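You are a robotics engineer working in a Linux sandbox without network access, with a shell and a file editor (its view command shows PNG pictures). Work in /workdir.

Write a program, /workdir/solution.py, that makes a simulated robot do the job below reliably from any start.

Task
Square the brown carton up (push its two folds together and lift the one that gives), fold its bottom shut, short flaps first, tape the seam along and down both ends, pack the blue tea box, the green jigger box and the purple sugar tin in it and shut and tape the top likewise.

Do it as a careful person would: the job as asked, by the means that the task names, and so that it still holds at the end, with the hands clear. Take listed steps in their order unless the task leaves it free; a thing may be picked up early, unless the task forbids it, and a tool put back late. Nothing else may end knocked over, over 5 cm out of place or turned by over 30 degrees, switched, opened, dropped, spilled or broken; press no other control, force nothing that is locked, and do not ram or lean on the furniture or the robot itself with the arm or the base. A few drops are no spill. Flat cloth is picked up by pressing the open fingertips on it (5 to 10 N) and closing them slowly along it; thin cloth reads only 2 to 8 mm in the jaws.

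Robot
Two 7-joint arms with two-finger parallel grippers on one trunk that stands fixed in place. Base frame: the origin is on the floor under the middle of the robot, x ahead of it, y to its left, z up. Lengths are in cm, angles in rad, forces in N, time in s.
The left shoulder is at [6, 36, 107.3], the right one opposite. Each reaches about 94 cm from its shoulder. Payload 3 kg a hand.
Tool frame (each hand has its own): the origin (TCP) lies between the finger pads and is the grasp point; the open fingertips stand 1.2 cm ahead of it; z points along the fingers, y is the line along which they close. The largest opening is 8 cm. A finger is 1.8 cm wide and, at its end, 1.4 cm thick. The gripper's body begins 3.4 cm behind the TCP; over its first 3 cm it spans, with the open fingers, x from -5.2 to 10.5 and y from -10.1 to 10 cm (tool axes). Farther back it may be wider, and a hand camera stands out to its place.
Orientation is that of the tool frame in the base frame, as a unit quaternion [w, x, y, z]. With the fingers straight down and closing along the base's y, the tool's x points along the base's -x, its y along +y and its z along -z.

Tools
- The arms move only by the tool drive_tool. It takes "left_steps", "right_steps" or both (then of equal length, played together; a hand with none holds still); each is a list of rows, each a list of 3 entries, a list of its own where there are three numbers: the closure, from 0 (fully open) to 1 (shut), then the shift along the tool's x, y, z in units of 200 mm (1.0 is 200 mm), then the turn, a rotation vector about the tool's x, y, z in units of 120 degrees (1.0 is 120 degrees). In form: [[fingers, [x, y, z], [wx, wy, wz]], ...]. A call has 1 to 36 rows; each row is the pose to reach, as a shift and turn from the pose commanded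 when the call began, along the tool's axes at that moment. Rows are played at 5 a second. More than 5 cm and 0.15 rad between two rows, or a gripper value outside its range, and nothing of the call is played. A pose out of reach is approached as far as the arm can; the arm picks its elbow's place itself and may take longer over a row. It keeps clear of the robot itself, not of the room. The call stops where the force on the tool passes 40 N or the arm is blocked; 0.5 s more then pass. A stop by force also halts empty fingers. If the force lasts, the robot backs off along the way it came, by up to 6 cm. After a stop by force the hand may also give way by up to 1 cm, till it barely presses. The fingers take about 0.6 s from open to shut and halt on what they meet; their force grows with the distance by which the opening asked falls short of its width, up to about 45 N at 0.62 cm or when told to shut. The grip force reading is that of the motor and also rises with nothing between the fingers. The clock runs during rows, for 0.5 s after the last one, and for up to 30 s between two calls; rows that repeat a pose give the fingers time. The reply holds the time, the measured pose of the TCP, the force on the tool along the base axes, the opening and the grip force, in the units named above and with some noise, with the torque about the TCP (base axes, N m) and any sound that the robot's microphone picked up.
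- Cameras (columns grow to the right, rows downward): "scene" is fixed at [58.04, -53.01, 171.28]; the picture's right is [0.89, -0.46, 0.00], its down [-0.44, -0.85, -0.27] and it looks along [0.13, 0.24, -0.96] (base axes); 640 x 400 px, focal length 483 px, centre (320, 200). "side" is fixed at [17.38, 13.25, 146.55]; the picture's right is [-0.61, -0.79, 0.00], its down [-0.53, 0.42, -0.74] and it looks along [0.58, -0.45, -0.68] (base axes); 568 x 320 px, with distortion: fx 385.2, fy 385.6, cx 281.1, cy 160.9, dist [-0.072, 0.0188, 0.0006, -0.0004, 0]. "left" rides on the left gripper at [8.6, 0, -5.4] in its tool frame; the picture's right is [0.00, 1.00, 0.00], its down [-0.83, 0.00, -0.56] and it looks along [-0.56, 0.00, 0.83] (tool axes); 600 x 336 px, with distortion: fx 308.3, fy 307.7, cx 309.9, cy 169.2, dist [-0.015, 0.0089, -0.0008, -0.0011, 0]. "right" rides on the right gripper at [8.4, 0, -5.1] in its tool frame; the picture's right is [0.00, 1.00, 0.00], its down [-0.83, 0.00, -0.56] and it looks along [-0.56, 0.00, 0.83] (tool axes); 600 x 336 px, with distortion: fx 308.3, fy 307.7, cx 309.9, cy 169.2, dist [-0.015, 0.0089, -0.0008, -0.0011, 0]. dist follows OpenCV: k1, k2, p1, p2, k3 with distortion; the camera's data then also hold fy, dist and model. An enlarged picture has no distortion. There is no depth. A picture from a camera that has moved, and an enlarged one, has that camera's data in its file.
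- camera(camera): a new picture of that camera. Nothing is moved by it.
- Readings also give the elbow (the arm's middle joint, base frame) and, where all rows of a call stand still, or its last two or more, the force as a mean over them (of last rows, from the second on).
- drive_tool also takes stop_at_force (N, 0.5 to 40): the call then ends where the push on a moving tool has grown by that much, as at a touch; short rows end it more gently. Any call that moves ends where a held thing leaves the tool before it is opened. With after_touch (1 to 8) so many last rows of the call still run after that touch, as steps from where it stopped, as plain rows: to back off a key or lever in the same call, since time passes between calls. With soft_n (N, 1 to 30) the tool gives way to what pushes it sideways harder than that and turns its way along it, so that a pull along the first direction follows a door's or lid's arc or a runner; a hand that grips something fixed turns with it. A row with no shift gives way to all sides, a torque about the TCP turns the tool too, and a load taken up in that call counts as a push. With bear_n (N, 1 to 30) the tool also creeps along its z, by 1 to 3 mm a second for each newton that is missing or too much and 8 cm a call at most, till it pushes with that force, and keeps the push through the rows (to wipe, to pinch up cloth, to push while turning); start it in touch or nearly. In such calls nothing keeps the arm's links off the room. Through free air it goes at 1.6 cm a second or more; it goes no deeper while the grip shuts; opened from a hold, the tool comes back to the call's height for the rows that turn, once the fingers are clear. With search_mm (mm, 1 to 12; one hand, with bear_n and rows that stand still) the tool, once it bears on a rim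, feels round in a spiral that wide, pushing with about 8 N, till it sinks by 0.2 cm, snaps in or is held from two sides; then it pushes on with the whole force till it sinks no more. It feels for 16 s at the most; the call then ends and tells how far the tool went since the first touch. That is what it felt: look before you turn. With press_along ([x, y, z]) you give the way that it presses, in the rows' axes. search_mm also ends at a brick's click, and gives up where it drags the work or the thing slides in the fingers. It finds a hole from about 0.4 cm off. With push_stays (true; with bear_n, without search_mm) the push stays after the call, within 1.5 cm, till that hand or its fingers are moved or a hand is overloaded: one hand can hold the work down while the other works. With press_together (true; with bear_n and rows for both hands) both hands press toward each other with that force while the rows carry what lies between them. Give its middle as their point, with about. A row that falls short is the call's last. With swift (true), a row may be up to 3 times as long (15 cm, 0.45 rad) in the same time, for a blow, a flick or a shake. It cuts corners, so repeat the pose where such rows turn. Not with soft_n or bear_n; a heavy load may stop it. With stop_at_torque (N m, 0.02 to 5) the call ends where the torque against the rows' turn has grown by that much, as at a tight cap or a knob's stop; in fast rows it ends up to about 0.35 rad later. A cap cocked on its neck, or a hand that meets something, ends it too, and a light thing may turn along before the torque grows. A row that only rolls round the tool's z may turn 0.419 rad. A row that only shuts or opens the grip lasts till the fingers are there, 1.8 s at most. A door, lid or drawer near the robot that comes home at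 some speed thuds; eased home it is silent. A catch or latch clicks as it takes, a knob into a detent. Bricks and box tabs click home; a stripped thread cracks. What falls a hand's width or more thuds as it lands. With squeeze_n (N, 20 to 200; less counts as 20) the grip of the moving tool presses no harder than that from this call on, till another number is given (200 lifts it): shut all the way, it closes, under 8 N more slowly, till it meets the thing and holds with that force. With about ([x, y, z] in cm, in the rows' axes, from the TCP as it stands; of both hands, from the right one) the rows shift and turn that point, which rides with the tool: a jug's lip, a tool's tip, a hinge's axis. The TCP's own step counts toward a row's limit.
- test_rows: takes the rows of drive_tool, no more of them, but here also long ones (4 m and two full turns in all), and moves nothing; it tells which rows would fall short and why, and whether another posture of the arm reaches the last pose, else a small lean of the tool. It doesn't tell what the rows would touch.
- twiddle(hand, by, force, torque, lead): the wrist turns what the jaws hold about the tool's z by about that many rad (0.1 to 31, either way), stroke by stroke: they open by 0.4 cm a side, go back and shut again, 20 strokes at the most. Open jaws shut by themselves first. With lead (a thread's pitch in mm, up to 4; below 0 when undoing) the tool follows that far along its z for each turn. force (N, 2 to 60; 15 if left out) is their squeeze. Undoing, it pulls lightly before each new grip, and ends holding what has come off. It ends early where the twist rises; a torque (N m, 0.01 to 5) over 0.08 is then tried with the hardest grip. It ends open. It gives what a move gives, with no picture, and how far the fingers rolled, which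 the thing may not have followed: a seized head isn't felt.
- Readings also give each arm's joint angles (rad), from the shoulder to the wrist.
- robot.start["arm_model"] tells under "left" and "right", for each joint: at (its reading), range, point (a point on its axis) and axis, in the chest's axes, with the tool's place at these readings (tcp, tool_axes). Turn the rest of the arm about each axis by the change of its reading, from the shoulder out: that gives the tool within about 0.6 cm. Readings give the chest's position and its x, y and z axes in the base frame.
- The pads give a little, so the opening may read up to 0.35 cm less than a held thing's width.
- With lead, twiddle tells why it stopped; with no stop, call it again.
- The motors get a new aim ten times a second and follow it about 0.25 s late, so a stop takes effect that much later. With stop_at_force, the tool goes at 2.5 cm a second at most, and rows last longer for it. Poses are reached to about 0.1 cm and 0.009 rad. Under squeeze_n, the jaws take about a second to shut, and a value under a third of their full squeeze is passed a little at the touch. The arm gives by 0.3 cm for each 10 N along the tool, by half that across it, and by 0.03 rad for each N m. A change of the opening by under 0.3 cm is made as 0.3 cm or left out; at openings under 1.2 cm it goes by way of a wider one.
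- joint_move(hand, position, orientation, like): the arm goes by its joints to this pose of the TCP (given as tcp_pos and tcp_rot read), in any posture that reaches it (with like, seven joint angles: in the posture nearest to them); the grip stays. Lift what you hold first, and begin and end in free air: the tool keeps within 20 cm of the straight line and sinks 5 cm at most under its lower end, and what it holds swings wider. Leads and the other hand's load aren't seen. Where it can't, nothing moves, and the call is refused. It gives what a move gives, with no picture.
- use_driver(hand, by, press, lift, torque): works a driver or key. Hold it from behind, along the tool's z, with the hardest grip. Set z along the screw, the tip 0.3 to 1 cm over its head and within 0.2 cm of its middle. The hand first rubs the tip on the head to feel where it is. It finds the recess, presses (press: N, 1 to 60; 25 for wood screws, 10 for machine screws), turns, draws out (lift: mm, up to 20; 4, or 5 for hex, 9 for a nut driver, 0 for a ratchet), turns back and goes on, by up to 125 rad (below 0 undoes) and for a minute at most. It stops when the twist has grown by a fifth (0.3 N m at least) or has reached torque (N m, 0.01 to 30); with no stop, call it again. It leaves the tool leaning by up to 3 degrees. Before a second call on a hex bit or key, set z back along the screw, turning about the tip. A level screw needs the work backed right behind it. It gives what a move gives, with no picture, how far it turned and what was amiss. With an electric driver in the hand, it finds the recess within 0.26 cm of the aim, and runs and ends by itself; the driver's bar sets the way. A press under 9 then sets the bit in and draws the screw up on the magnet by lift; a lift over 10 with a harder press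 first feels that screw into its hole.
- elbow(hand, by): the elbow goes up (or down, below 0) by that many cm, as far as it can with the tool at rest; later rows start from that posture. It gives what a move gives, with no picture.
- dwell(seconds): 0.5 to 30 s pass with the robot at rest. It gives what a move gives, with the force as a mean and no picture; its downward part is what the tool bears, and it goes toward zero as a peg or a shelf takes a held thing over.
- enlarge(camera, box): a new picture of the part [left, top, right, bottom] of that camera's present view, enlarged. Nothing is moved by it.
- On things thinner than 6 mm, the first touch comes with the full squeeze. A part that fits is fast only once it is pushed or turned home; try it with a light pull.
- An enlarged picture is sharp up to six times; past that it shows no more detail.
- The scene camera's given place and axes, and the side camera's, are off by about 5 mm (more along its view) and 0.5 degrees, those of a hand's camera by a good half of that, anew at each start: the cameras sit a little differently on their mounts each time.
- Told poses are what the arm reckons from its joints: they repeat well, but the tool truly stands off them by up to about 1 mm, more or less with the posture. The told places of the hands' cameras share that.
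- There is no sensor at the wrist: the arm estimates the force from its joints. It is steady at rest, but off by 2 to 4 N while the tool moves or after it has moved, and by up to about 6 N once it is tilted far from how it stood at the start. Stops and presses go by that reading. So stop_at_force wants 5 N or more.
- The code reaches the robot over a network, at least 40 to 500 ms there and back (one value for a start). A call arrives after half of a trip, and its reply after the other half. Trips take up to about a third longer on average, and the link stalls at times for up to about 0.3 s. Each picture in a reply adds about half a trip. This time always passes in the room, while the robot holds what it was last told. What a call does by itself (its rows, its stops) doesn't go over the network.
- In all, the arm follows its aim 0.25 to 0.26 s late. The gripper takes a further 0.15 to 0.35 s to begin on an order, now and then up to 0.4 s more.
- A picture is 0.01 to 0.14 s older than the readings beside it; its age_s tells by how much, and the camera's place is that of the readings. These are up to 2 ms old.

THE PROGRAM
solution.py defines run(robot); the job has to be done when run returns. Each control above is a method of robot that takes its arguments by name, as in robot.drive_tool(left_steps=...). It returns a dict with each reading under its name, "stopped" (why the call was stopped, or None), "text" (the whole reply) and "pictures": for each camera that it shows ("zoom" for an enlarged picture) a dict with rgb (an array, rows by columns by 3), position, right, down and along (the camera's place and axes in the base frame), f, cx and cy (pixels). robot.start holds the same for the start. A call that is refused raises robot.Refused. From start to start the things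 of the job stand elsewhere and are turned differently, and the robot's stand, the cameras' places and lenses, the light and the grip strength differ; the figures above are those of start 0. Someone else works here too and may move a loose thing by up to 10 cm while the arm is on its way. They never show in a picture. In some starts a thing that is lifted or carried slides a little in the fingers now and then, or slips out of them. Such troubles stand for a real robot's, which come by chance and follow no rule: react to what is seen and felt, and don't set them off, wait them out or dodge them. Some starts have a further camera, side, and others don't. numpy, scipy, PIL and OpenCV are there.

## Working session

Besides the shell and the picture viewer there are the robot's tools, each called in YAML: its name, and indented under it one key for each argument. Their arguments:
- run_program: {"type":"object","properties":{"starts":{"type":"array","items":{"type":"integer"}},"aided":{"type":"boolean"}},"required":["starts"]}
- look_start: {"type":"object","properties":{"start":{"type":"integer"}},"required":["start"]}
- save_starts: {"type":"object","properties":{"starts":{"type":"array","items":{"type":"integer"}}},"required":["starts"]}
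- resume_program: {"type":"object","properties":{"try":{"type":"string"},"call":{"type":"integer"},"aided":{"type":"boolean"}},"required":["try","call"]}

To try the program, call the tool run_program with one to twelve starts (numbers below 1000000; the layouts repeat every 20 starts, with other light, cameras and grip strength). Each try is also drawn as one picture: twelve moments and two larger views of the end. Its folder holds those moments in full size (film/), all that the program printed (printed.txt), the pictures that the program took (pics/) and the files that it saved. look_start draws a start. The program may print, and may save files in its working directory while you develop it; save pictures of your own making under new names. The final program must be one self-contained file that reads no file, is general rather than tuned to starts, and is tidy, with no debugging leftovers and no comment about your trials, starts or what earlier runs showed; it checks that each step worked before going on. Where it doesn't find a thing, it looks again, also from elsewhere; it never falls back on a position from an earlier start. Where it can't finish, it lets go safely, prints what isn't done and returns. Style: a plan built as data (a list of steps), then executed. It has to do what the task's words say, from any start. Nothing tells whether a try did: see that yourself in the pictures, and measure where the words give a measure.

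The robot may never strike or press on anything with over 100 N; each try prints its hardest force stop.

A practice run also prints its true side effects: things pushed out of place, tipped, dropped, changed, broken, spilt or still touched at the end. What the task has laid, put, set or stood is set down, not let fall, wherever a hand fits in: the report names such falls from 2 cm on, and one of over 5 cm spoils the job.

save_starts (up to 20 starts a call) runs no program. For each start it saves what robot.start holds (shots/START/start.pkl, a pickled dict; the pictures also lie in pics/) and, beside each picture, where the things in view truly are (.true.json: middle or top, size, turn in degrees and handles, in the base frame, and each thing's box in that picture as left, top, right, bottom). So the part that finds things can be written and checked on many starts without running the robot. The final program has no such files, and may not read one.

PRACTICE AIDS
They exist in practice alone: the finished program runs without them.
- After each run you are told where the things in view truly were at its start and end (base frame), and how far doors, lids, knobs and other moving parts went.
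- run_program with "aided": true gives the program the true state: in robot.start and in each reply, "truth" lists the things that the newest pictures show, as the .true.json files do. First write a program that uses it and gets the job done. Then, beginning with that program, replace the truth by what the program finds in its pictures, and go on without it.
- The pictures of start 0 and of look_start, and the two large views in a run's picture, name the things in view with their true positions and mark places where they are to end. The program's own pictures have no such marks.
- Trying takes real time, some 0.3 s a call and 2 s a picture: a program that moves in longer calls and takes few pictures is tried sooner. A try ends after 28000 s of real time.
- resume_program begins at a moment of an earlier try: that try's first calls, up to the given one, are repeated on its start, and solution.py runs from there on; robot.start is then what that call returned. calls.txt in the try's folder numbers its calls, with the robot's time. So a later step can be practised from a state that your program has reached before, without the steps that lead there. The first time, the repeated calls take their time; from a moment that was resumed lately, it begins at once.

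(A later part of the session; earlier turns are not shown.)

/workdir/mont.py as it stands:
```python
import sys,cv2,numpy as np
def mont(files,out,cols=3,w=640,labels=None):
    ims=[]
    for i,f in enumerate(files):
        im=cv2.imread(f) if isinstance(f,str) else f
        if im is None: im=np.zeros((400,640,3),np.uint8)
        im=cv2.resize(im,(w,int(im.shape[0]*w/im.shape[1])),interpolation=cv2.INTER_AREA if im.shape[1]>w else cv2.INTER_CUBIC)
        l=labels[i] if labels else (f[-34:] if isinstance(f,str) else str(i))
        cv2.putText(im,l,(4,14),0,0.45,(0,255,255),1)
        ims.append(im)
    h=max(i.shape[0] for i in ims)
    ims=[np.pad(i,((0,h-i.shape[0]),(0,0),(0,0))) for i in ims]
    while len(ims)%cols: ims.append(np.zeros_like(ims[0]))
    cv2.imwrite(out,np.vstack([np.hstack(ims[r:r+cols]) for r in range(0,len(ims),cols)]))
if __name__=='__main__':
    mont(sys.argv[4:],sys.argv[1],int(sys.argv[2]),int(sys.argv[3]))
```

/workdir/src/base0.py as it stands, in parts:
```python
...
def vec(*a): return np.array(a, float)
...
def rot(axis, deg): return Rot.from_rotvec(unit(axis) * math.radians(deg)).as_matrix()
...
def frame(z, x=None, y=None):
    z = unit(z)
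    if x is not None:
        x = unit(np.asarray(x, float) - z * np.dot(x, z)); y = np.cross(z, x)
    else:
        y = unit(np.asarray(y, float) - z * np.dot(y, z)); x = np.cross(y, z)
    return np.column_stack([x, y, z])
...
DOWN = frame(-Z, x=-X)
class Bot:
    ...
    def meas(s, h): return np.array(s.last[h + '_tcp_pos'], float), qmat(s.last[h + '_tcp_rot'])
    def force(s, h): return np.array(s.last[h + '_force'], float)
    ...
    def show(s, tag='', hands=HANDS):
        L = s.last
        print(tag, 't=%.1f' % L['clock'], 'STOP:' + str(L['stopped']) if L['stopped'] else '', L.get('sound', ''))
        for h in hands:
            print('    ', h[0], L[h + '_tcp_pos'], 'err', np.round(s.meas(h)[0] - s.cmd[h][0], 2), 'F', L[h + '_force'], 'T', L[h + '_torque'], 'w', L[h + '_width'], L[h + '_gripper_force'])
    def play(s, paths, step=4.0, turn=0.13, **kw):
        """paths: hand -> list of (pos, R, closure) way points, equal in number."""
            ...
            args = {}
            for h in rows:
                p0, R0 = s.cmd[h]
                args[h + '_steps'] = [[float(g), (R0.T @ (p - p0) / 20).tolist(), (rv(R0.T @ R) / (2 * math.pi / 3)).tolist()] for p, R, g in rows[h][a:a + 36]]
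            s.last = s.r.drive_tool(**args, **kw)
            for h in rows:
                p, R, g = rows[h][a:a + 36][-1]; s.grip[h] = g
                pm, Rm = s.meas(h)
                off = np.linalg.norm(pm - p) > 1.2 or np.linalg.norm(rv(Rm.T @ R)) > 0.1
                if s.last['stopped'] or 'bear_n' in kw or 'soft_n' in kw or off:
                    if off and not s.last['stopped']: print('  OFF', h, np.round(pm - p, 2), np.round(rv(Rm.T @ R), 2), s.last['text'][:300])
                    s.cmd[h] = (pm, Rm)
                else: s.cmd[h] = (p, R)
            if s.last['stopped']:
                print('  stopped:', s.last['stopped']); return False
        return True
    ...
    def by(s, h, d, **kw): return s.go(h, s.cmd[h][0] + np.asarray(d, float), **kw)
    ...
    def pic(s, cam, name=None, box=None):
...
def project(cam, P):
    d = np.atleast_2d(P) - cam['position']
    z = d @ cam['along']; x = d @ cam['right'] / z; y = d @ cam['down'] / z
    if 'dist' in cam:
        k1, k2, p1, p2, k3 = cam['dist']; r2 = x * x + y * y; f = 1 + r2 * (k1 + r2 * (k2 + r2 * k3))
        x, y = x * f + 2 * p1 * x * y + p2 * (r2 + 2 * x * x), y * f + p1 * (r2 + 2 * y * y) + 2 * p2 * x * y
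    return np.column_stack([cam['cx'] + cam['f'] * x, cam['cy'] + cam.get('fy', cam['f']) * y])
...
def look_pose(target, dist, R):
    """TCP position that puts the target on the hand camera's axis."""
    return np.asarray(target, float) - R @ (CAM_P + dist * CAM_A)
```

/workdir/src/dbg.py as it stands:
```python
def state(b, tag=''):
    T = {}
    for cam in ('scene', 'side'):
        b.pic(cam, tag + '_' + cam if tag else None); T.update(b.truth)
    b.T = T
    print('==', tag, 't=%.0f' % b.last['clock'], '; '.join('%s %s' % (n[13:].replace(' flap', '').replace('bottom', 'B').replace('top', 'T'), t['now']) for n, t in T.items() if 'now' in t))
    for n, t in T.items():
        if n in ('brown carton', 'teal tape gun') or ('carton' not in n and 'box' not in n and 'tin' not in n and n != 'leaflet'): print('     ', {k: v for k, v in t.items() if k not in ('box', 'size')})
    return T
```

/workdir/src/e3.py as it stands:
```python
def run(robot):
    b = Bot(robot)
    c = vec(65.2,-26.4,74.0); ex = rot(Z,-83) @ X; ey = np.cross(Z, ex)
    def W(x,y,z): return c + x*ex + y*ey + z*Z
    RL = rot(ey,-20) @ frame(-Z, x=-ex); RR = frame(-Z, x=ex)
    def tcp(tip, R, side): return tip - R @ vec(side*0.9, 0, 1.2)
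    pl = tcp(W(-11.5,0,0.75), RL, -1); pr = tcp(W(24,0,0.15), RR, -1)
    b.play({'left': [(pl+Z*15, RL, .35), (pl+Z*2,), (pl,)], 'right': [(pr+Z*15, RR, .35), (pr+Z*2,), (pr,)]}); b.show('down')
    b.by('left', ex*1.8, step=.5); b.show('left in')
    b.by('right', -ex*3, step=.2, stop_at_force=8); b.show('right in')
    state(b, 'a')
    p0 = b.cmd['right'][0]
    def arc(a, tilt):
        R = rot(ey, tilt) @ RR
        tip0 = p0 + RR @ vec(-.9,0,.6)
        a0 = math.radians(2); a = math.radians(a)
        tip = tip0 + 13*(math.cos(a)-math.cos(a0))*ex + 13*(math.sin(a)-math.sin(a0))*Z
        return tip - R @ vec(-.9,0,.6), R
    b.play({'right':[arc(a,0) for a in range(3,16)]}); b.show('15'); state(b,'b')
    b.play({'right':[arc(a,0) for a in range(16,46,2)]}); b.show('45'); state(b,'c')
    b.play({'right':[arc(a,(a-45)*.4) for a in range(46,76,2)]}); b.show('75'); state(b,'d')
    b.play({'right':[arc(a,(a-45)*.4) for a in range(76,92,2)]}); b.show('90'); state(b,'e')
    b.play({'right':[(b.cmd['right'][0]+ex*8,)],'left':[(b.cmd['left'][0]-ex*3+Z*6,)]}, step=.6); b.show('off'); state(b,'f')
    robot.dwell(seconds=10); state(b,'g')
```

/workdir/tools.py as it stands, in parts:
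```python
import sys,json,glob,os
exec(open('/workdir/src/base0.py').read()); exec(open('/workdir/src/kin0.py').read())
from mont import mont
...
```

View /workdir/v/a.png

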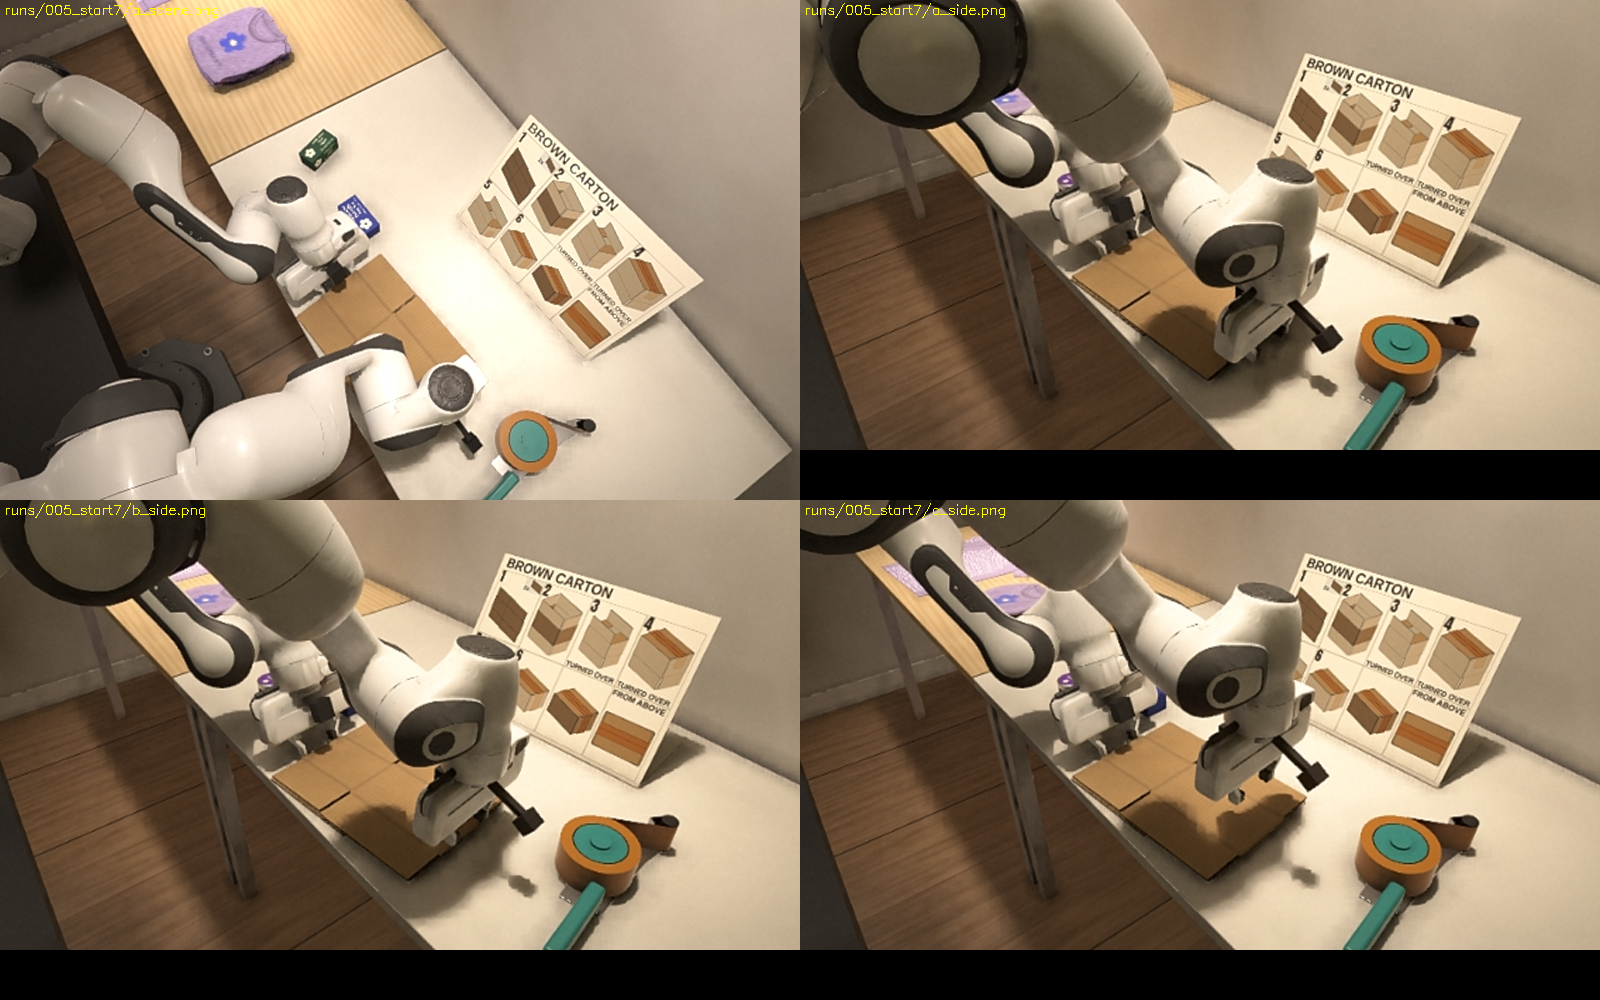

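```bash
cd /workdir; R=$(ls -d runs/* | tail -1); grep "stopped:" $R/printed.txt; python3 - <<'E'
import re
s=open('src/base0.py').read()
s=s.replace("'STOP:' + str(L['stopped']) if L['stopped'] else ''","'STOP' if L['stopped'] else ''").replace("print('  stopped:', s.last['stopped'])","print('  stopped:', s.last['stopped'][:110])").replace("s.last['text'][:300]","''")
open('src/base0.py','w').write(s)
s=open('src/dbg.py').read()
s=s[:s.index("    print('=='")]+'''    ab = lambda n: ''.join(w[0] for w in n[13:].split() if w != 'flap')
    print('==', tag, 't=%.0f' % b.last['clock'], ' '.join('%s=%.0f' % (ab(n), t['now']) for n, t in sorted(T.items(), key=lambda a: ab(a[0])[::-1]) if 'now' in t), end=' ')
    for n, t in T.items():
        if n == 'brown carton' or (n == 'teal tape gun' and t['tilt']): print('|', n[6:], t['centre'], t['yaw'], t['tilt'], end=' ')
        elif not any(w in n for w in ('carton', 'box', 'tin', 'leaflet', 'gun')): print('|', t, end=' ')
    print()
    return T
'''
open('src/dbg.py','w').write(s)
s=open('src/e3.py').read()
s=s.replace("    state(b, 'a')\n","    b.by('right', -ex*.3); b.show('pre'); b.by('right', -ex*.2); b.show('pre')\n    state(b, 'a')\n")
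open('src/e3.py','w').write(s)
E
cat src/base0.py src/kin0.py src/dbg.py src/e3.py > solution.py
```

```text
  stopped: stopped in row 16 (right hand): the force on the tool changed by as much as was asked; the commanded pose now lies on the row's line, as far along as the tool got
```

run_program:
  starts: [7]
  aided: true

```text
start 7: the program ran to its end; ended at 43 s after 25 calls; force stops 1, the hardest at 44 N; side effects: none; picture: runs/006_start7/film.png
truly, at the start (base frame, cm): brown carton middle [65.2, -26.4, 74.2], turned -83.0 degrees; blue tea box middle [75.6, -5.8, 76.1], turned 95.0 degrees; brown carton inside top [60.8, -27.0, 80.8], turned -83.0 degrees; green jigger box middle [76.8, 15.2, 76.1], turned 19.0 degrees; purple sugar tin middle [66.3, 5.7, 76.0], turned 93.0 degrees; brown carton left bottom flap middle [56.9, -24.5, 74.8], turned to 0.0 degrees (shut 90.0, open 0.0); brown carton front bottom flap middle [56.9, -27.5, 74.2], turned to 0.0 degrees (shut 90.0, open 0.0); brown carton back bottom flap middle [58.6, -40.4, 75.0], turned to 0.0 degrees (shut 90.0, open 0.0); brown carton left wall middle [64.8, -23.4, 74.8], turned to 2.0 degrees (shut 90.0, open 0.0); brown carton right bottom flap middle [59.4, -43.3, 74.4], turned to -0.0 degrees (shut 90.0, open 0.0); brown carton back wall middle [66.9, -39.3, 75.0], turned to 178.0 degrees (shut 90.0, open 0.0); brown carton right wall middle [67.3, -42.3, 74.4], turned to 2.0 degrees (shut 90.0, open 0.0); brown carton left top flap middle [72.8, -22.4, 74.8], turned to 0.0 degrees (shut 90.0, open 0.0); brown carton front top flap middle [73.5, -25.3, 74.2], turned to 0.0 degrees (shut 90.0, open 0.0); brown carton back top flap middle [75.2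, -38.2, 75.0], turned to 0.0 degrees (shut 90.0, open 0.0)
truly, at the end (base frame, cm): brown carton middle [65.1, -21.8, 74.2], turned -84.0 degrees; blue tea box middle [75.6, -5.8, 76.1], turned 95.0 degrees; brown carton inside top [60.7, -22.2, 80.8], turned -84.0 degrees; green jigger box middle [76.8, 15.2, 76.1], turned 19.0 degrees; purple sugar tin middle [66.3, 5.7, 76.0], turned 93.0 degrees; brown carton left wall middle [64.8, -18.8, 74.8], turned to 2.0 degrees (shut 90.0, open 0.0); brown carton left top flap middle [72.7, -17.9, 74.8], turned to -0.2 degrees (shut 90.0, open 0.0); brown carton left bottom flap middle [56.8, -19.6, 74.8], turned to 0.1 degrees (shut 90.0, open 0.0); brown carton right wall middle [66.8, -37.7, 74.4], turned to 2.0 degrees (shut 90.0, open 0.0); brown carton back wall middle [66.5, -34.7, 75.0], turned to 178.0 degrees (shut 90.0, open 0.0); brown carton front top flap middle [73.4, -20.9, 74.2], turned to 0.2 degrees (shut 90.0, open 0.0); brown carton front bottom flap middle [56.8, -22.7, 74.2], turned to 0.0 degrees (shut 90.0, open 0.0); brown carton right bottom flap middle [58.8, -38.5, 74.4], turned to 0.2 degrees (shut 90.0, open 0.0); brown carton right top flap middle [74.7, -36.8, 74.4], turned to 0.3 degrees (shut 90.0, open 0.0); brown carton back bottom flap middle [58.1, -35.6, 75.0], turned to -0.0 degrees (shut 90.0, open 0.0); brown carton back top flap middle [74.8, -33.8, 75.0], turned to -0.0 degrees (shut 90.0, open 0.0)
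truly, parts that move: brown carton left bottom flap turns from 90 (shut) to 0 (open) degrees: 0 at the start, 0 to 0.1 on the way, 0.1 at the end; brown carton front bottom flap turns from 90 (shut) to 0 (open) degrees: 0 at the start, 0 to 0 on the way, 0 at the end; brown carton back bottom flap turns from 90 (shut) to 0 (open) degrees: 0 at the start, 0 to 0 on the way, -0 at the end; brown carton left wall turns from 90 (shut) to 0 (open) degrees: 2 at the start, 2 to 2 on the way, 2 at the end; brown carton right bottom flap turns from 90 (shut) to 0 (open) degrees: -0 at the start, -0 to 0.2 on the way, 0.2 at the end; brown carton back wall turns from 90 (shut) to 0 (open) degrees: 178 at the start, 178 to 178 on the way, 178 at the end; brown carton right wall turns from 90 (shut) to 0 (open) degrees: 2 at the start, 2 to 2 on the way, 2 at the end; brown carton left top flap turns from 90 (shut) to 0 (open) degrees: 0 at the start, -0.2 to 0 on the way, -0.2 at the end
-0.7] T [0.16, -0.18, -0.01] w 5.21 0.1
pre t=10.9  
     l [63.9, -15.26, 75.69] err [0.04 0.27 0.12] F [-2.0, 2.8, 1.9] T [-0.19, 0.03, 0.08] w 5.21 0.2
     r [67.9, -48.6, 75.39] err [ 0.03 -0.12  0.04] F [1.8, -3.2, -1.4] T [0.08, -0.05, -0.06] w 5.21 0.4
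pre t=11.9  
     l [63.9, -15.21, 75.71] err [0.04 0.32 0.14] F [-2.2, 5.2, 2.6] T [-0.17, 0.0, 0.11] w 5.21 0.2
     r [67.9, -48.52, 75.39] err [ 0.05 -0.24  0.04] F [0.4, -6.1, 0.9] T [0.03, -0.09, -0.05] w 5.21 0.1
== a t=12 bb=0 fb=0 lb=0 rb=-0 bt=0 ft=0 lt=0 bw=178 lw=2 rw=2 | carton [65.3, -25.4, 74.2] -83.0 0 
15 t=16.0  
     l [63.92, -15.16, 75.76] err [0.06 0.37 0.19] F [-2.5, 6.0, 3.3] T [-0.18, 0.08, 0.04] w 5.21 0.1
     r [67.8, -48.21, 78.24] err [ 0.   -0.36 -0.02] F [1.4, -4.9, -3.0] T [-0.01, -0.04, -0.15] w 5.21 0.0
== b t=16 bb=0 fb=0 lb=0 rb=-0 bt=0 ft=0 lt=0 bw=178 lw=2 | carton [65.3, -25.2, 75.0] -83.0 5 
  OFF right [ 0.1  -1.21  0.43] [-0.   -0.   -0.01] 
45 t=20.5  
     l [64.09, -14.76, 76.05] err [0.23 0.77 0.48] F [-4.5, 15.7, 9.5] T [0.06, 0.12, -0.17] w 5.21 0.2
     r [67.51, -45.88, 84.36] err [0. 0. 0.] F [3.5, -21.5, 2.5] T [-0.13, 0.14, -0.06] w 5.21 0.0
== c t=20 bb=0 fb=0 lb=0 rb=-0 bt=0 ft=0 lt=0 bw=178 lw=2 rw=2 | carton [65.2, -23.7, 76.8] -84.0 16 
  stopped: stopped in row 6 (right hand): the force on the tool passed its limit at 44 N (the readings are from after the
75 t=23.1 STOP 
     l [64.27, -14.27, 76.28] err [0.41 1.26 0.71] F [-1.9, 0.3, 0.0] T [-0.17, 0.07, 0.08] w 5.21 0.1
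     r [67.42, -43.99, 85.63] err [0. 0. 0.] F [1.3, 0.5, -3.0] T [0.1, 0.1, -0.1] w 5.21 0.0
== d t=23 bb=-0 fb=0 lb=0 rb=0 bt=-0 ft=0 lt=-0 bw=178 lw=2 rw=2 | carton [65.1, -21.8, 74.2] -84.0 0 
90 t=26.5  
     l [64.3, -14.21, 76.29] err [0.44 1.32 0.72] F [-1.8, 0.9, -1.1] T [-0.23, 0.14, 0.11] w 5.21 0.1
     r [66.34, -35.63, 87.68] err [ 0.06 -0.1   0.09] F [0.8, 0.4, -3.6] T [0.01, 0.07, -0.03] w 5.21 0.0
== e t=26 bb=-0 fb=0 lb=0 rb=0 bt=-0 ft=0 lt=-0 bw=178 lw=2 rw=2 | carton [65.1, -21.8, 74.2] -84.0 0 
  OFF left [0.53 1.31 0.8 ] [-0. -0.  0.] 
off t=30.8  
     l [64.03, -11.24, 82.37] err [0. 0. 0.] F [-1.7, 0.5, -0.3] T [-0.22, -0.12, 0.03] w 5.21 0.0
     r [67.24, -43.58, 87.66] err [-0.02 -0.11  0.07] F [1.7, 1.3, -4.2] T [0.02, 0.23, -0.03] w 5.21 0.1
== f t=31 bb=-0 fb=0 lb=0 rb=0 bt=-0 ft=0 lt=-0 bw=178 lw=2 rw=2 | carton [65.1, -21.8, 74.2] -84.0 0 
== g t=31 bb=-0 fb=0 lb=0 rb=0 bt=-0 ft=0 lt=-0 bw=178 lw=2 rw=2 | carton [65.1, -21.8, 74.2] -84.0 0
```

```bash
cd /workdir; cat >> src/dbg.py <<'E'
def zoom(b, cam, P, half, name):
    c = b.pic(cam); u = project(c, P)[0]; r = half * c['f'] / np.dot(P - c['position'], c['along'])
    H, Wd = c['rgb'].shape[:2]; r = max(r, Wd / 12)
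    return b.pic(cam, name, [max(0, u[0] - r), max(0, u[1] - r * H / Wd), min(Wd, u[0] + r), min(H, u[1] + r * H / Wd)])
E
cat > src/e4.py <<'E'
def run(robot):
    b = Bot(robot)
    c = vec(65.2,-26.4,74.0); ex = rot(Z,-83) @ X; ey = np.cross(Z, ex)
    def W(x,y,z): return c + x*ex + y*ey + z*Z
    # camera low, off the table edge, looking along the tube
    for i,(x,yaw) in enumerate([(22.5,25),(9.5,7),(-9.5,-10)]):
        R = rot(Z,yaw) @ rot(Y,-42) @ DOWN
        P = W(x,-5,.6)
        p = look_pose(P, 24, R)
        b.play({'right':[(vec(p[0],p[1],95),R),(p,)]}); b.show('x',['right'])
        zoom(b,'right',P,3,'f%d'%i)
    b.by('right',[0,0,12])
    R = rot(Z,97) @ DOWN; P = W(22.5,-4,.6); R = rot(ey,25) @ R
    b.play({'right':[(look_pose(P,15,R)+Z*10,R),(look_pose(P,15,R),)]}); b.show('x',['right']); zoom(b,'right',P,3,'f3')
E
cat src/base0.py src/kin0.py src/dbg.py src/e4.py > solution.py
```

```text
(no output)
```

run_program:
  starts: [7]

```text
start 7: the program ran to its end; ended at 18 s after 13 calls; force stops 0; side effects: none; picture: runs/007_start7/film.png
truly, at the start (base frame, cm): brown carton middle [65.2, -26.4, 74.2], turned -83.0 degrees; blue tea box middle [75.6, -5.8, 76.1], turned 95.0 degrees; brown carton inside top [60.8, -27.0, 80.8], turned -83.0 degrees; green jigger box middle [76.8, 15.2, 76.1], turned 19.0 degrees; purple sugar tin middle [66.3, 5.7, 76.0], turned 93.0 degrees; brown carton left bottom flap middle [56.9, -24.5, 74.8], turned to 0.0 degrees (shut 90.0, open 0.0); brown carton front bottom flap middle [56.9, -27.5, 74.2], turned to 0.0 degrees (shut 90.0, open 0.0); brown carton back bottom flap middle [58.6, -40.4, 75.0], turned to 0.0 degrees (shut 90.0, open 0.0); brown carton left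 wall middle [64.8, -23.4, 74.8], turned to 2.0 degrees (shut 90.0, open 0.0); brown carton right bottom flap middle [59.4, -43.3, 74.4], turned to -0.0 degrees (shut 90.0, open 0.0); brown carton back wall middle [66.9, -39.3, 75.0], turned to 178.0 degrees (shut 90.0, open 0.0); brown carton right wall middle [67.3, -42.3, 74.4], turned to 2.0 degrees (shut 90.0, open 0.0); brown carton left top flap middle [72.8, -22.4, 74.8], turned to 0.0 degrees (shut 90.0, open 0.0); brown carton front top flap middle [73.5, -25.3, 74.2], turned to 0.0 degrees (shut 90.0, open 0.0); brown carton back top flap middle [75.2, -38.2, 75.0], turned to 0.0 degrees (shut 90.0, open 0.0)
truly, at the end (base frame, cm): brown carton middle [65.2, -26.4, 74.2], turned -83.0 degrees; blue tea box middle [75.6, -5.8, 76.1], turned 95.0 degrees; brown carton inside top [60.8, -27.0, 80.8], turned -83.0 degrees; green jigger box middle [76.8, 15.2, 76.1], turned 19.0 degrees; purple sugar tin middle [66.3, 5.7, 76.0], turned 93.0 degrees; brown carton right bottom flap middle [59.4, -43.3, 74.4], turned to -0.0 degrees (shut 90.0, open 0.0); brown carton right wall middle [67.3, -42.3, 74.4], turned to 2.0 degrees (shut 90.0, open 0.0); brown carton back bottom flap middle [58.6, -40.4, 75.0], turned to 0.0 degrees (shut 90.0, open 0.0); brown carton back wall middle [66.9, -39.3, 75.0], turned to 178.0 degrees (shut 90.0, open 0.0); brown carton right top flap middle [75.2, -41.3, 74.4], turned to -0.0 degrees (shut 90.0, open 0.0); teal tape gun middle [75.0, -65.1, 76.9], turned 10.0 degrees; brown carton back top flap middle [75.2, -38.2, 75.0], turned to 0.0 degrees (shut 90.0, open 0.0); brown carton front bottom flap middle [56.9, -27.5, 74.2], turned to 0.0 degrees (shut 90.0, open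 0.0); brown carton front top flap middle [73.5, -25.3, 74.2], turned to 0.0 degrees (shut 90.0, open 0.0); brown carton left bottom flap middle [56.9, -24.5, 74.8], turned to 0.0 degrees (shut 90.0, open 0.0); brown carton left wall middle [64.8, -23.4, 74.8], turned to 2.0 degrees (shut 90.0, open 0.0)
truly, parts that move: brown carton left bottom flap turns from 90 (shut) to 0 (open) degrees: 0 at the start, 0 to 0 on the way, 0 at the end; brown carton front bottom flap turns from 90 (shut) to 0 (open) degrees: 0 at the start, 0 to 0 on the way, 0 at the end; brown carton back bottom flap turns from 90 (shut) to 0 (open) degrees: 0 at the start, 0 to 0 on the way, 0 at the end; brown carton left wall turns from 90 (shut) to 0 (open) degrees: 2 at the start, 2 to 2 on the way, 2 at the end; brown carton right bottom flap turns from 90 (shut) to 0 (open) degrees: -0 at the start, -0 to -0 on the way, -0 at the end; brown carton back wall turns from 90 (shut) to 0 (open) degrees: 178 at the start, 178 to 178 on the way, 178 at the end; brown carton right wall turns from 90 (shut) to 0 (open) degrees: 2 at the start, 2 to 2 on the way, 2 at the end; brown carton left top flap turns from 90 (shut) to 0 (open) degrees: 0 at the start, 0 to 0 on the way, 0 at the end
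x t=3.1  
     r [50.75, -55.04, 82.09] err [-0.04 -0.02  0.03] F [1.2, -0.3, -2.0] T [0.14, -0.32, -0.09] w 8.0 0.0
x t=6.7  
     r [47.98, -38.0, 82.09] err [-0.07  0.08  0.03] F [1.7, 0.2, -1.3] T [0.1, -0.12, -0.2] w 8.0 0.1
x t=10.9  
     r [45.86, -15.27, 82.06] err [ 0.02 -0.02 -0.  ] F [0.3, -1.2, -1.5] T [-0.03, -0.17, -0.01] w 8.0 0.0
x t=17.4  
     r [64.29, -52.13, 81.07] err [-0.04  0.01  0.01] F [0.9, -1.9, -1.3] T [0.12, 0.04, -0.12] w 8.0 0.0
```

```bash
cd /workdir; R=$(ls -d runs/* | tail -1); python3 - <<E
from tools import *
mont([np.clip(cv2.imread('$R/f%d.png'%i)*1.6,0,255).astype(np.uint8) for i in range(4)],'v/a.png',2,800)
E
```

```text
(no output)
```

View /workdir/v/a.png

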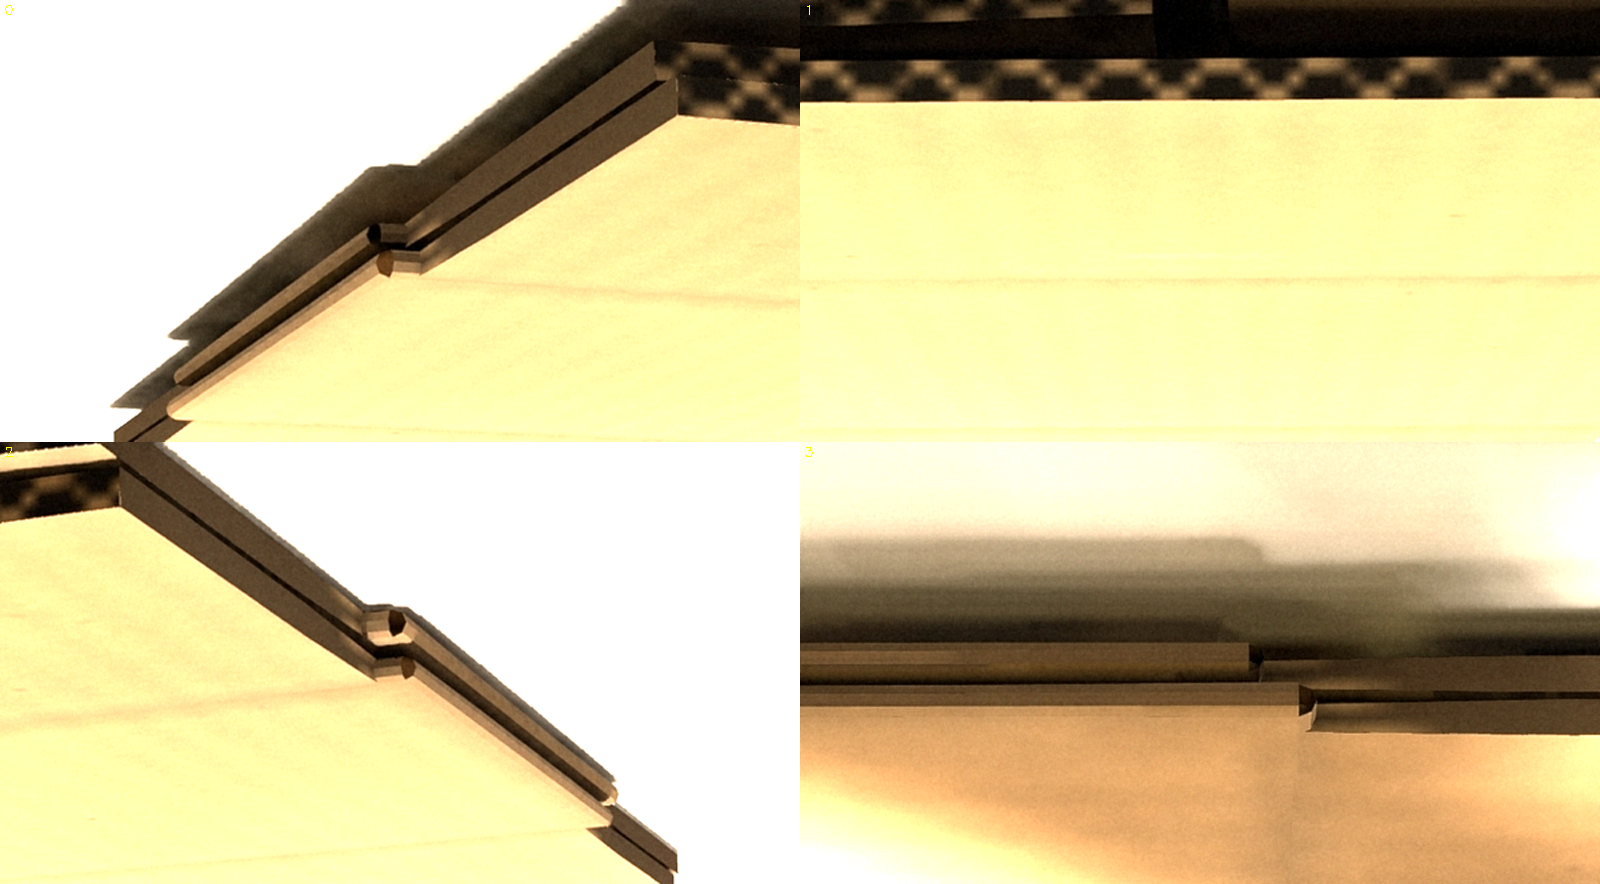

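```bash
cd /workdir; cat >> src/dbg.py <<'E'
def walls(b):
    T = {t['name']: t for t in b.r.camera(camera='scene')['truth']}
    c = T.get('brown carton', {})
    return [t['now'] for n, t in T.items() if 'wall' in n], c.get('centre'), c.get('tilt')
E
cat > src/e3.py <<'E'
def run(robot):
    b = Bot(robot)
    c = vec(65.2,-26.4,74.0); ex = rot(Z,-83) @ X; ey = np.cross(Z, ex)
    def tcp(tip, R, side): return tip - R @ vec(side*0.9, 0, 1.2)
    first = True
    for tl, zl, tr, zr in [(0,.05,0,.15),(4,.15,0,.9),(4,.15,-8,.3)]:
        def W(x,y,z): return c + x*ex + y*ey + z*Z
        RL = rot(ey,-tl) @ frame(-Z, x=-ex); RR = rot(ey,tr) @ frame(-Z, x=ex)
        pl = tcp(W(-10.2,0,zl), RL, -1); pr = tcp(W(23.2,0,zr), RR, -1)
        b.play({'left': [(pl+Z*(15 if first else 3), RL, .35), (pl+Z*1,), (pl,)], 'right': [(pr+Z*(15 if first else 3), RR, .35), (pr+Z*1,), (pr,)]}); first = False
        print('variant', tl, zl, tr, zr)
        def rep(tag):
            w = walls(b); print(tag, np.round(b.meas('left')[0], 2), np.round(b.meas('right')[0], 2), b.force('left'), b.force('right'), w); return w
        for k in range(8):
            d = .8 if k == 0 else .25
            b.play({'left': [(b.cmd['left'][0]+ex*d,)], 'right': [(b.cmd['right'][0]-ex*d,)]}, step=.2); 
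            if b.force('right') @ ex > 24: break
        rep('push')
        for k in range(4):
            b.by('right', Z*.5-ex*.05, step=.1); w = rep('lift')
        if max(a for a in w[0] if a < 90) > 5: state(b,'a'); return
        b.by('right', -Z*2, step=.4)
        b.play({'left': [(b.cmd['left'][0]-ex*2,)], 'right': [(b.cmd['right'][0]+ex*2,)]}, step=.5)
        t = state(b)['brown carton']; c = vec(*t['centre'][:2], 74); ex = rot(Z, t['yaw']) @ X; ey = np.cross(Z, ex)
E
sed -i 's/np.linalg.norm(pm - p) > 1.2/np.linalg.norm(pm - p) > 2.0/' src/base0.py
cat src/base0.py src/kin0.py src/dbg.py src/e3.py > solution.py
```

```text
(no output)
```

run_program:
  starts: [7]
  aided: true

```text
start 7: the program ran to its end; ended at 23 s after 18 calls; force stops 0; side effects: kit carton right is still touched; kit carton left is still touched; picture: runs/008_start7/film.png
truly, at the start (base frame, cm): brown carton middle [65.2, -26.4, 74.2], turned -83.0 degrees; blue tea box middle [75.6, -5.8, 76.1], turned 95.0 degrees; brown carton inside top [60.8, -27.0, 80.8], turned -83.0 degrees; green jigger box middle [76.8, 15.2, 76.1], turned 19.0 degrees; purple sugar tin middle [66.3, 5.7, 76.0], turned 93.0 degrees; brown carton left bottom flap middle [56.9, -24.5, 74.8], turned to 0.0 degrees (shut 90.0, open 0.0); brown carton front bottom flap middle [56.9, -27.5, 74.2], turned to 0.0 degrees (shut 90.0, open 0.0); brown carton back bottom flap middle [58.6, -40.4, 75.0], turned to 0.0 degrees (shut 90.0, open 0.0); brown carton left wall middle [64.8, -23.4, 74.8], turned to 2.0 degrees (shut 90.0, open 0.0); brown carton right bottom flap middle [59.4, -43.3, 74.4], turned to -0.0 degrees (shut 90.0, open 0.0); brown carton back wall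 middle [66.9, -39.3, 75.0], turned to 178.0 degrees (shut 90.0, open 0.0); brown carton right wall middle [67.3, -42.3, 74.4], turned to 2.0 degrees (shut 90.0, open 0.0); brown carton left top flap middle [72.8, -22.4, 74.8], turned to 0.0 degrees (shut 90.0, open 0.0); brown carton front top flap middle [73.5, -25.3, 74.2], turned to 0.0 degrees (shut 90.0, open 0.0); brown carton back top flap middle [75.2, -38.2, 75.0], turned to 0.0 degrees (shut 90.0, open 0.0)
truly, at the end (base frame, cm): brown carton middle [65.3, -26.7, 74.2], turned -83.0 degrees; blue tea box middle [75.6, -5.8, 76.1], turned 95.0 degrees; brown carton inside top [60.9, -27.2, 80.8], turned -83.0 degrees; green jigger box middle [76.8, 15.2, 76.1], turned 19.0 degrees; purple sugar tin middle [66.3, 5.7, 76.0], turned 93.0 degrees; brown carton left wall middle [64.9, -23.5, 76.1], turned to 13.4 degrees (shut 90.0, open 0.0); brown carton right wall middle [67.2, -42.4, 75.7], turned to 13.4 degrees (shut 90.0, open 0.0); brown carton left top flap middle [72.9, -22.5, 76.1], turned to 0.0 degrees (shut 90.0, open 0.0); brown carton back wall middle [66.8, -39.2, 77.6], turned to 166.6 degrees (shut 90.0, open 0.0); brown carton right bottom flap middle [59.2, -43.3, 75.7], turned to -0.0 degrees (shut 90.0, open 0.0); brown carton right top flap middle [75.1, -41.5, 75.7], turned to -0.0 degrees (shut 90.0, open 0.0); brown carton left bottom flap middle [57.0, -24.4, 76.1], turned to 0.0 degrees (shut 90.0, open 0.0); brown carton front top flap middle [73.6, -25.7, 74.2], turned to 0.0 degrees (shut 90.0, open 0.0); brown carton back bottom flap middle [58.5, -40.2, 77.6], turned to 0.0 degrees (shut 90.0, open 0.0); brown carton back top flap middle [75.1, -38.2, 77.6], turned to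 0.0 degrees (shut 90.0, open 0.0); brown carton front bottom flap middle [57.0, -27.6, 74.2], turned to 0.0 degrees (shut 90.0, open 0.0)
truly, parts that move: brown carton left bottom flap turns from 90 (shut) to 0 (open) degrees: 0 at the start, 0 to 0 on the way, 0 at the end; brown carton front bottom flap turns from 90 (shut) to 0 (open) degrees: 0 at the start, 0 to 0 on the way, 0 at the end; brown carton back bottom flap turns from 90 (shut) to 0 (open) degrees: 0 at the start, 0 to 0 on the way, 0 at the end; brown carton left wall turns from 90 (shut) to 0 (open) degrees: 2 at the start, 2 to 13.4 on the way, 13.4 at the end; brown carton right bottom flap turns from 90 (shut) to 0 (open) degrees: -0 at the start, -0 to -0 on the way, -0 at the end; brown carton back wall turns from 90 (shut) to 0 (open) degrees: 178 at the start, 166.6 to 178 on the way, 166.6 at the end; brown carton right wall turns from 90 (shut) to 0 (open) degrees: 2 at the start, 2 to 13.4 on the way, 13.4 at the end; brown carton left top flap turns from 90 (shut) to 0 (open) degrees: 0 at the start, 0 to 0 on the way, 0 at the end
variant 0 0.05 0 0.15
push [ 64.54 -16.3   75.24] [ 67.88 -49.75  75.47] [-5.3 29.6  7. ] [  5.  -28.4  -2.2] ([2.1, 2.1, 177.9], [65.3, -26.6, 74.2], 0)
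lift [ 64.54 -16.31  75.24] [ 67.9  -49.72  76.13] [-5.1 29.5  6.7] [  4.3 -29.8  -3.2] ([5.3, 5.3, 174.7], [65.3, -26.6, 74.2], 0)
lift [ 64.54 -16.31  75.24] [ 67.93 -49.65  76.63] [-5.3 29.4  6.8] [  2.1 -29.1  -1.1] ([7.5, 7.5, 172.5], [65.3, -26.6, 74.2], 0)
lift [ 64.54 -16.31  75.24] [ 67.93 -49.58  77.16] [-5.3 29.5  6.8] [  2.7 -29.6  -0.3] ([9.8, 9.7, 170.3], [65.3, -26.6, 74.2], 0)
lift [ 64.55 -16.3   75.24] [ 67.91 -49.5   77.69] [-5.3 29.9  7.3] [  4.2 -26.7  -0.5] ([13.4, 13.4, 166.6], [65.3, -26.6, 74.2], 0)
== a t=22 bb=0 fb=0 lb=0 rb=-0 bt=0 ft=0 lt=0 bw=167 lw=13 rw=13 | carton [65.3, -26.7, 74.2] -83.0 0
```

```bash
cd /workdir; R=$(ls -d runs/* | tail -1); head -12 $R/printed.txt
```

```text
variant 0 0.05 0 0.15
push [ 64.54 -16.3   75.24] [ 67.88 -49.75  75.47] [-5.3 29.6  7. ] [  5.  -28.4  -2.2] ([2.1, 2.1, 177.9], [65.3, -26.6, 74.2], 0)
lift [ 64.54 -16.31  75.24] [ 67.9  -49.72  76.13] [-5.1 29.5  6.7] [  4.3 -29.8  -3.2] ([5.3, 5.3, 174.7], [65.3, -26.6, 74.2], 0)
lift [ 64.54 -16.31  75.24] [ 67.93 -49.65  76.63] [-5.3 29.4  6.8] [  2.1 -29.1  -1.1] ([7.5, 7.5, 172.5], [65.3, -26.6, 74.2], 0)
lift [ 64.54 -16.31  75.24] [ 67.93 -49.58  77.16] [-5.3 29.5  6.8] [  2.7 -29.6  -0.3] ([9.8, 9.7, 170.3], [65.3, -26.6, 74.2], 0)
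lift [ 64.55 -16.3   75.24] [ 67.91 -49.5   77.69] [-5.3 29.9  7.3] [  4.2 -26.7  -0.5] ([13.4, 13.4, 166.6], [65.3, -26.6, 74.2], 0)
== a t=22 bb=0 fb=0 lb=0 rb=-0 bt=0 ft=0 lt=0 bw=167 lw=13 rw=13 | carton [65.3, -26.7, 74.2] -83.0 0 
```

```bash
cd /workdir; cat > src/e3.py <<'E'
def run(robot):
    b = Bot(robot); b.grip = {'left': .35, 'right': .35}
    c = vec(65.3,-26.7,74.0); ex = rot(Z,-83) @ X; ey = np.cross(Z, ex)
    def rep(tag):
        w = walls(b); print(tag, np.round(b.meas('left')[0], 2), np.round(b.meas('right')[0], 2), b.force('left'), b.force('right'), w); return w
    p0, RR = b.cmd['right']; pl0, RL = b.cmd['left']
    def arc(a, tilt):
        R = rot(ey, tilt) @ RR
        tip0 = p0 + RR @ vec(-.9,0,.6)
        a0 = math.radians(13.4); a = math.radians(a)
        tip = tip0 + 13*(math.cos(a)-math.cos(a0))*ex + 13*(math.sin(a)-math.sin(a0))*Z + ex*min(1.2,(a-a0)*3)
        return tip - R @ vec(-.9,0,.6), R
    def lef(a):
        R = rot(ey, -np.clip((a-30)*.5, 0, 22)) @ RL
        return pl0 + RL @ vec(.9,0,1.2) - R @ vec(.9,0,1.2), R
    for a0 in range(14, 104, 10):
        A = range(a0+2, a0+11, 2)
        b.play({'right':[arc(a,max(0,a-45)*.5) for a in A], 'left':[lef(a) for a in A]}); rep(str(a0+10))
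    state(b,'e')
    for k in range(4):
        b.by('right', ex*2.5, step=.6); rep('back')
    robot.dwell(seconds=10); state(b,'g')
E
cat src/base0.py src/kin0.py src/dbg.py src/e3.py > solution.py
```

```text
(no output)
```

resume_program:
  try: "runs/008_start7"
  call: 16
  aided: true

```text
start 7: the program ran to its end; ended at 62 s after 31 calls; force stops 1, the hardest at 44 N; side effects: none; picture: runs/009_start7/film.png
truly, at the start (base frame, cm): brown carton middle [65.2, -26.4, 74.2], turned -83.0 degrees; blue tea box middle [75.6, -5.8, 76.1], turned 95.0 degrees; brown carton inside top [60.8, -27.0, 80.8], turned -83.0 degrees; green jigger box middle [76.8, 15.2, 76.1], turned 19.0 degrees; purple sugar tin middle [66.3, 5.7, 76.0], turned 93.0 degrees; brown carton left bottom flap middle [56.9, -24.5, 74.8], turned to 0.0 degrees (shut 90.0, open 0.0); brown carton front bottom flap middle [56.9, -27.5, 74.2], turned to 0.0 degrees (shut 90.0, open 0.0); brown carton back bottom flap middle [58.6, -40.4, 75.0], turned to 0.0 degrees (shut 90.0, open 0.0); brown carton left wall middle [64.8, -23.4, 74.8], turned to 2.0 degrees (shut 90.0, open 0.0); brown carton right bottom flap middle [59.4, -43.3, 74.4], turned to -0.0 degrees (shut 90.0, open 0.0); brown carton back wall middle [66.9, -39.3, 75.0], turned to 178.0 degrees (shut 90.0, open 0.0); brown carton right wall middle [67.3, -42.3, 74.4], turned to 2.0 degrees (shut 90.0, open 0.0); brown carton left top flap middle [72.8, -22.4, 74.8], turned to 0.0 degrees (shut 90.0, open 0.0); brown carton front top flap middle [73.5, -25.3, 74.2], turned to 0.0 degrees (shut 90.0, open 0.0); brown carton back top flap middle [75.2, -38.2, 75.0], turned to 0.0 degrees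 (shut 90.0, open 0.0)
truly, at the end (base frame, cm): brown carton middle [65.6, -27.0, 74.2], turned -84.0 degrees; blue tea box middle [75.6, -5.8, 76.1], turned 95.0 degrees; brown carton inside top [61.2, -27.5, 80.8], turned -84.0 degrees; green jigger box middle [76.8, 15.2, 76.1], turned 19.0 degrees; purple sugar tin middle [66.3, 5.7, 76.0], turned 93.0 degrees; brown carton left wall middle [65.2, -23.2, 77.6], turned to 28.2 degrees (shut 90.0, open 0.0); brown carton left top flap middle [73.1, -22.3, 77.6], turned to 0.0 degrees (shut 90.0, open 0.0); brown carton left bottom flap middle [57.2, -24.1, 77.6], turned to -0.0 degrees (shut 90.0, open 0.0); brown carton back wall middle [66.8, -38.4, 80.7], turned to 151.8 degrees (shut 90.0, open 0.0); brown carton right wall middle [67.3, -42.3, 77.3], turned to 28.2 degrees (shut 90.0, open 0.0); brown carton front top flap middle [73.9, -26.1, 74.2], turned to 0.1 degrees (shut 90.0, open 0.0); brown carton front bottom flap middle [57.3, -27.9, 74.2], turned to 0.2 degrees (shut 90.0, open 0.0); brown carton right top flap middle [75.2, -41.4, 77.3], turned to 0.6 degrees (shut 90.0, open 0.0); brown carton back top flap middle [75.2, -37.5, 80.7], turned to 0.0 degrees (shut 90.0, open 0.0); brown carton right bottom flap middle [59.3, -43.1, 77.3], turned to -0.0 degrees (shut 90.0, open 0.0); brown carton back bottom flap middle [58.5, -39.3, 80.7], turned to 0.0 degrees (shut 90.0, open 0.0)
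truly, parts that move: brown carton left bottom flap turns from 90 (shut) to 0 (open) degrees: 0 at the start, 0 to 0 on the way, -0 at the end; brown carton front bottom flap turns from 90 (shut) to 0 (open) degrees: 0 at the start, 0 to 0.2 on the way, 0.2 at the end; brown carton back bottom flap turns from 90 (shut) to 0 (open) degrees: 0 at the start, 0 to 0 on the way, 0 at the end; brown carton left wall turns from 90 (shut) to 0 (open) degrees: 2 at the start, 2 to 70.3 on the way, 28.2 at the end; brown carton right bottom flap turns from 90 (shut) to 0 (open) degrees: -0 at the start, -0 to -0 on the way, -0 at the end; brown carton back wall turns from 90 (shut) to 0 (open) degrees: 178 at the start, 109.7 to 178 on the way, 151.8 at the end; brown carton right wall turns from 90 (shut) to 0 (open) degrees: 2 at the start, 2 to 70.3 on the way, 28.2 at the end; brown carton left top flap turns from 90 (shut) to 0 (open) degrees: 0 at the start, 0 to 0 on the way, 0 at the end
24 [ 64.43 -16.61  75.22] [ 67.95 -48.91  80.13] [-4.6 22.5  4.2] [  2.6 -20.5   3.6] ([26.1, 26.1, 153.9], [65.4, -27.0, 74.2], 0)
34 [ 64.33 -16.71  75.27] [ 67.9  -48.01  82.  ] [-0.6 15.8  0.3] [  1.  -15.1   1.2] ([35.7, 35.7, 144.3], [65.4, -27.1, 74.2], 0)
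44 [ 64.27 -16.72  75.34] [ 67.71 -46.56  83.91] [-3.9 14.9  1.6] [  3.2 -10.7   4.2] ([47.3, 47.3, 132.7], [65.4, -27.2, 74.3], 1)
54 [ 64.12 -16.99  75.39] [ 67.47 -44.53  84.86] [ 0.7  4.7 -0.7] [ 0.8 -3.3 -0.2] ([61.4, 61.4, 118.6], [65.3, -27.6, 74.4], 1)
64 [ 64.06 -16.94  75.48] [ 67.26 -42.62  85.98] [-0.6  5.2  2.1] [ 2.9 -5.5 -1.9] ([69.8, 69.8, 110.2], [65.4, -27.8, 74.3], 0)
74 [ 64.08 -16.81  75.6 ] [ 66.97 -40.64  86.74] [-0.3  3.1 -0.1] [ 2.1 -5.1 -2.1] ([70.3, 70.3, 109.7], [65.4, -27.9, 75.4], 7)
84 [ 64.23 -16.27  75.55] [ 66.89 -39.37  87.47] [-3.  19.1  1.2] [  3.9 -20.7   2.6] ([65.6, 65.6, 114.4], [65.4, -27.1, 76.2], 13)
94 [ 64.33 -15.86  75.54] [ 66.82 -38.04  88.04] [-4.1 28.3  2.9] [  5.1 -36.8  11.5] ([58.4, 58.4, 121.6], [65.5, -26.3, 77.4], 20)
  stopped: stopped in row 3 (right hand): the force on the tool passed its limit at 44 N (the readings are from after the
104 [ 64.3  -15.75  75.56] [ 66.9  -38.16  88.14] [-1.   4.9  0.2] [ 3.5 -5.6 -1. ] ([56.7, 56.7, 123.3], [65.5, -26.2, 77.4], 20)
== e t=40 bb=0 fb=0 lb=0 rb=0 bt=0 ft=0 lt=0 rt=1 bw=123 lw=57 rw=57 | carton [65.5, -26.2, 77.4] -83.0 20 
back [ 64.34 -15.8   75.52] [ 67.2  -40.41  88.02] [-0.4  0.7 -0.3] [ 1.9  0.6 -5.1] ([42.4, 42.4, 137.6], [65.5, -26.1, 77.7], 22)
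back [ 64.35 -15.79  75.54] [ 67.45 -42.92  87.98] [-0.8  1.2  0.5] [ 1.4  0.  -3. ] ([41.9, 41.9, 138.1], [65.5, -26.4, 76.6], 15)
back [ 64.35 -15.79  75.52] [ 67.79 -45.33  88.03] [-0.5  1.1 -0.1] [ 1.3 -0.4 -2.7] ([41.1, 41.1, 138.9], [65.5, -26.6, 75.8], 10)
back [ 64.35 -15.8   75.52] [ 68.09 -47.84  87.97] [-0.4  0.6 -0.3] [ 1.3  0.4 -2.6] ([28.2, 151.8, 28.2], [65.6, -27.0, 74.2], 0)
== g t=50 bb=0 fb=0 lb=-0 rb=-0 bt=0 ft=0 lt=0 rt=1 bw=152 lw=28 rw=28 | carton [65.6, -27.0, 74.2] -84.0 0
```

```bash
cd /workdir; R=$(ls -d runs/* | tail -1); ls $R/pics | head -40 | tr '\n' ' '; python3 mont.py v/a.png 2 800 $R/{e_scene,e_side,g_side}.png $(ls $R/pics/*scene.png | sed -n 7p)
```

```text
020_scene.json 020_scene.png 022_scene.json 022_scene.png 024_scene.json 024_scene.png 026_scene.json 026_scene.png 028_scene.json 028_scene.png 030_scene.json 030_scene.png 032_scene.json 032_scene.png 034_scene.json 034_scene.png 036_scene.json 036_scene.png 038_scene.json 038_scene.png 039_scene.json 039_scene.png 040_side.json 040_side.png 042_scene.json 042_scene.png 044_scene.json 044_scene.png 046_scene.json 046_scene.png 048_scene.json 048_scene.png 051_scene.json 051_scene.png 052_side.json 052_side.png 
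```

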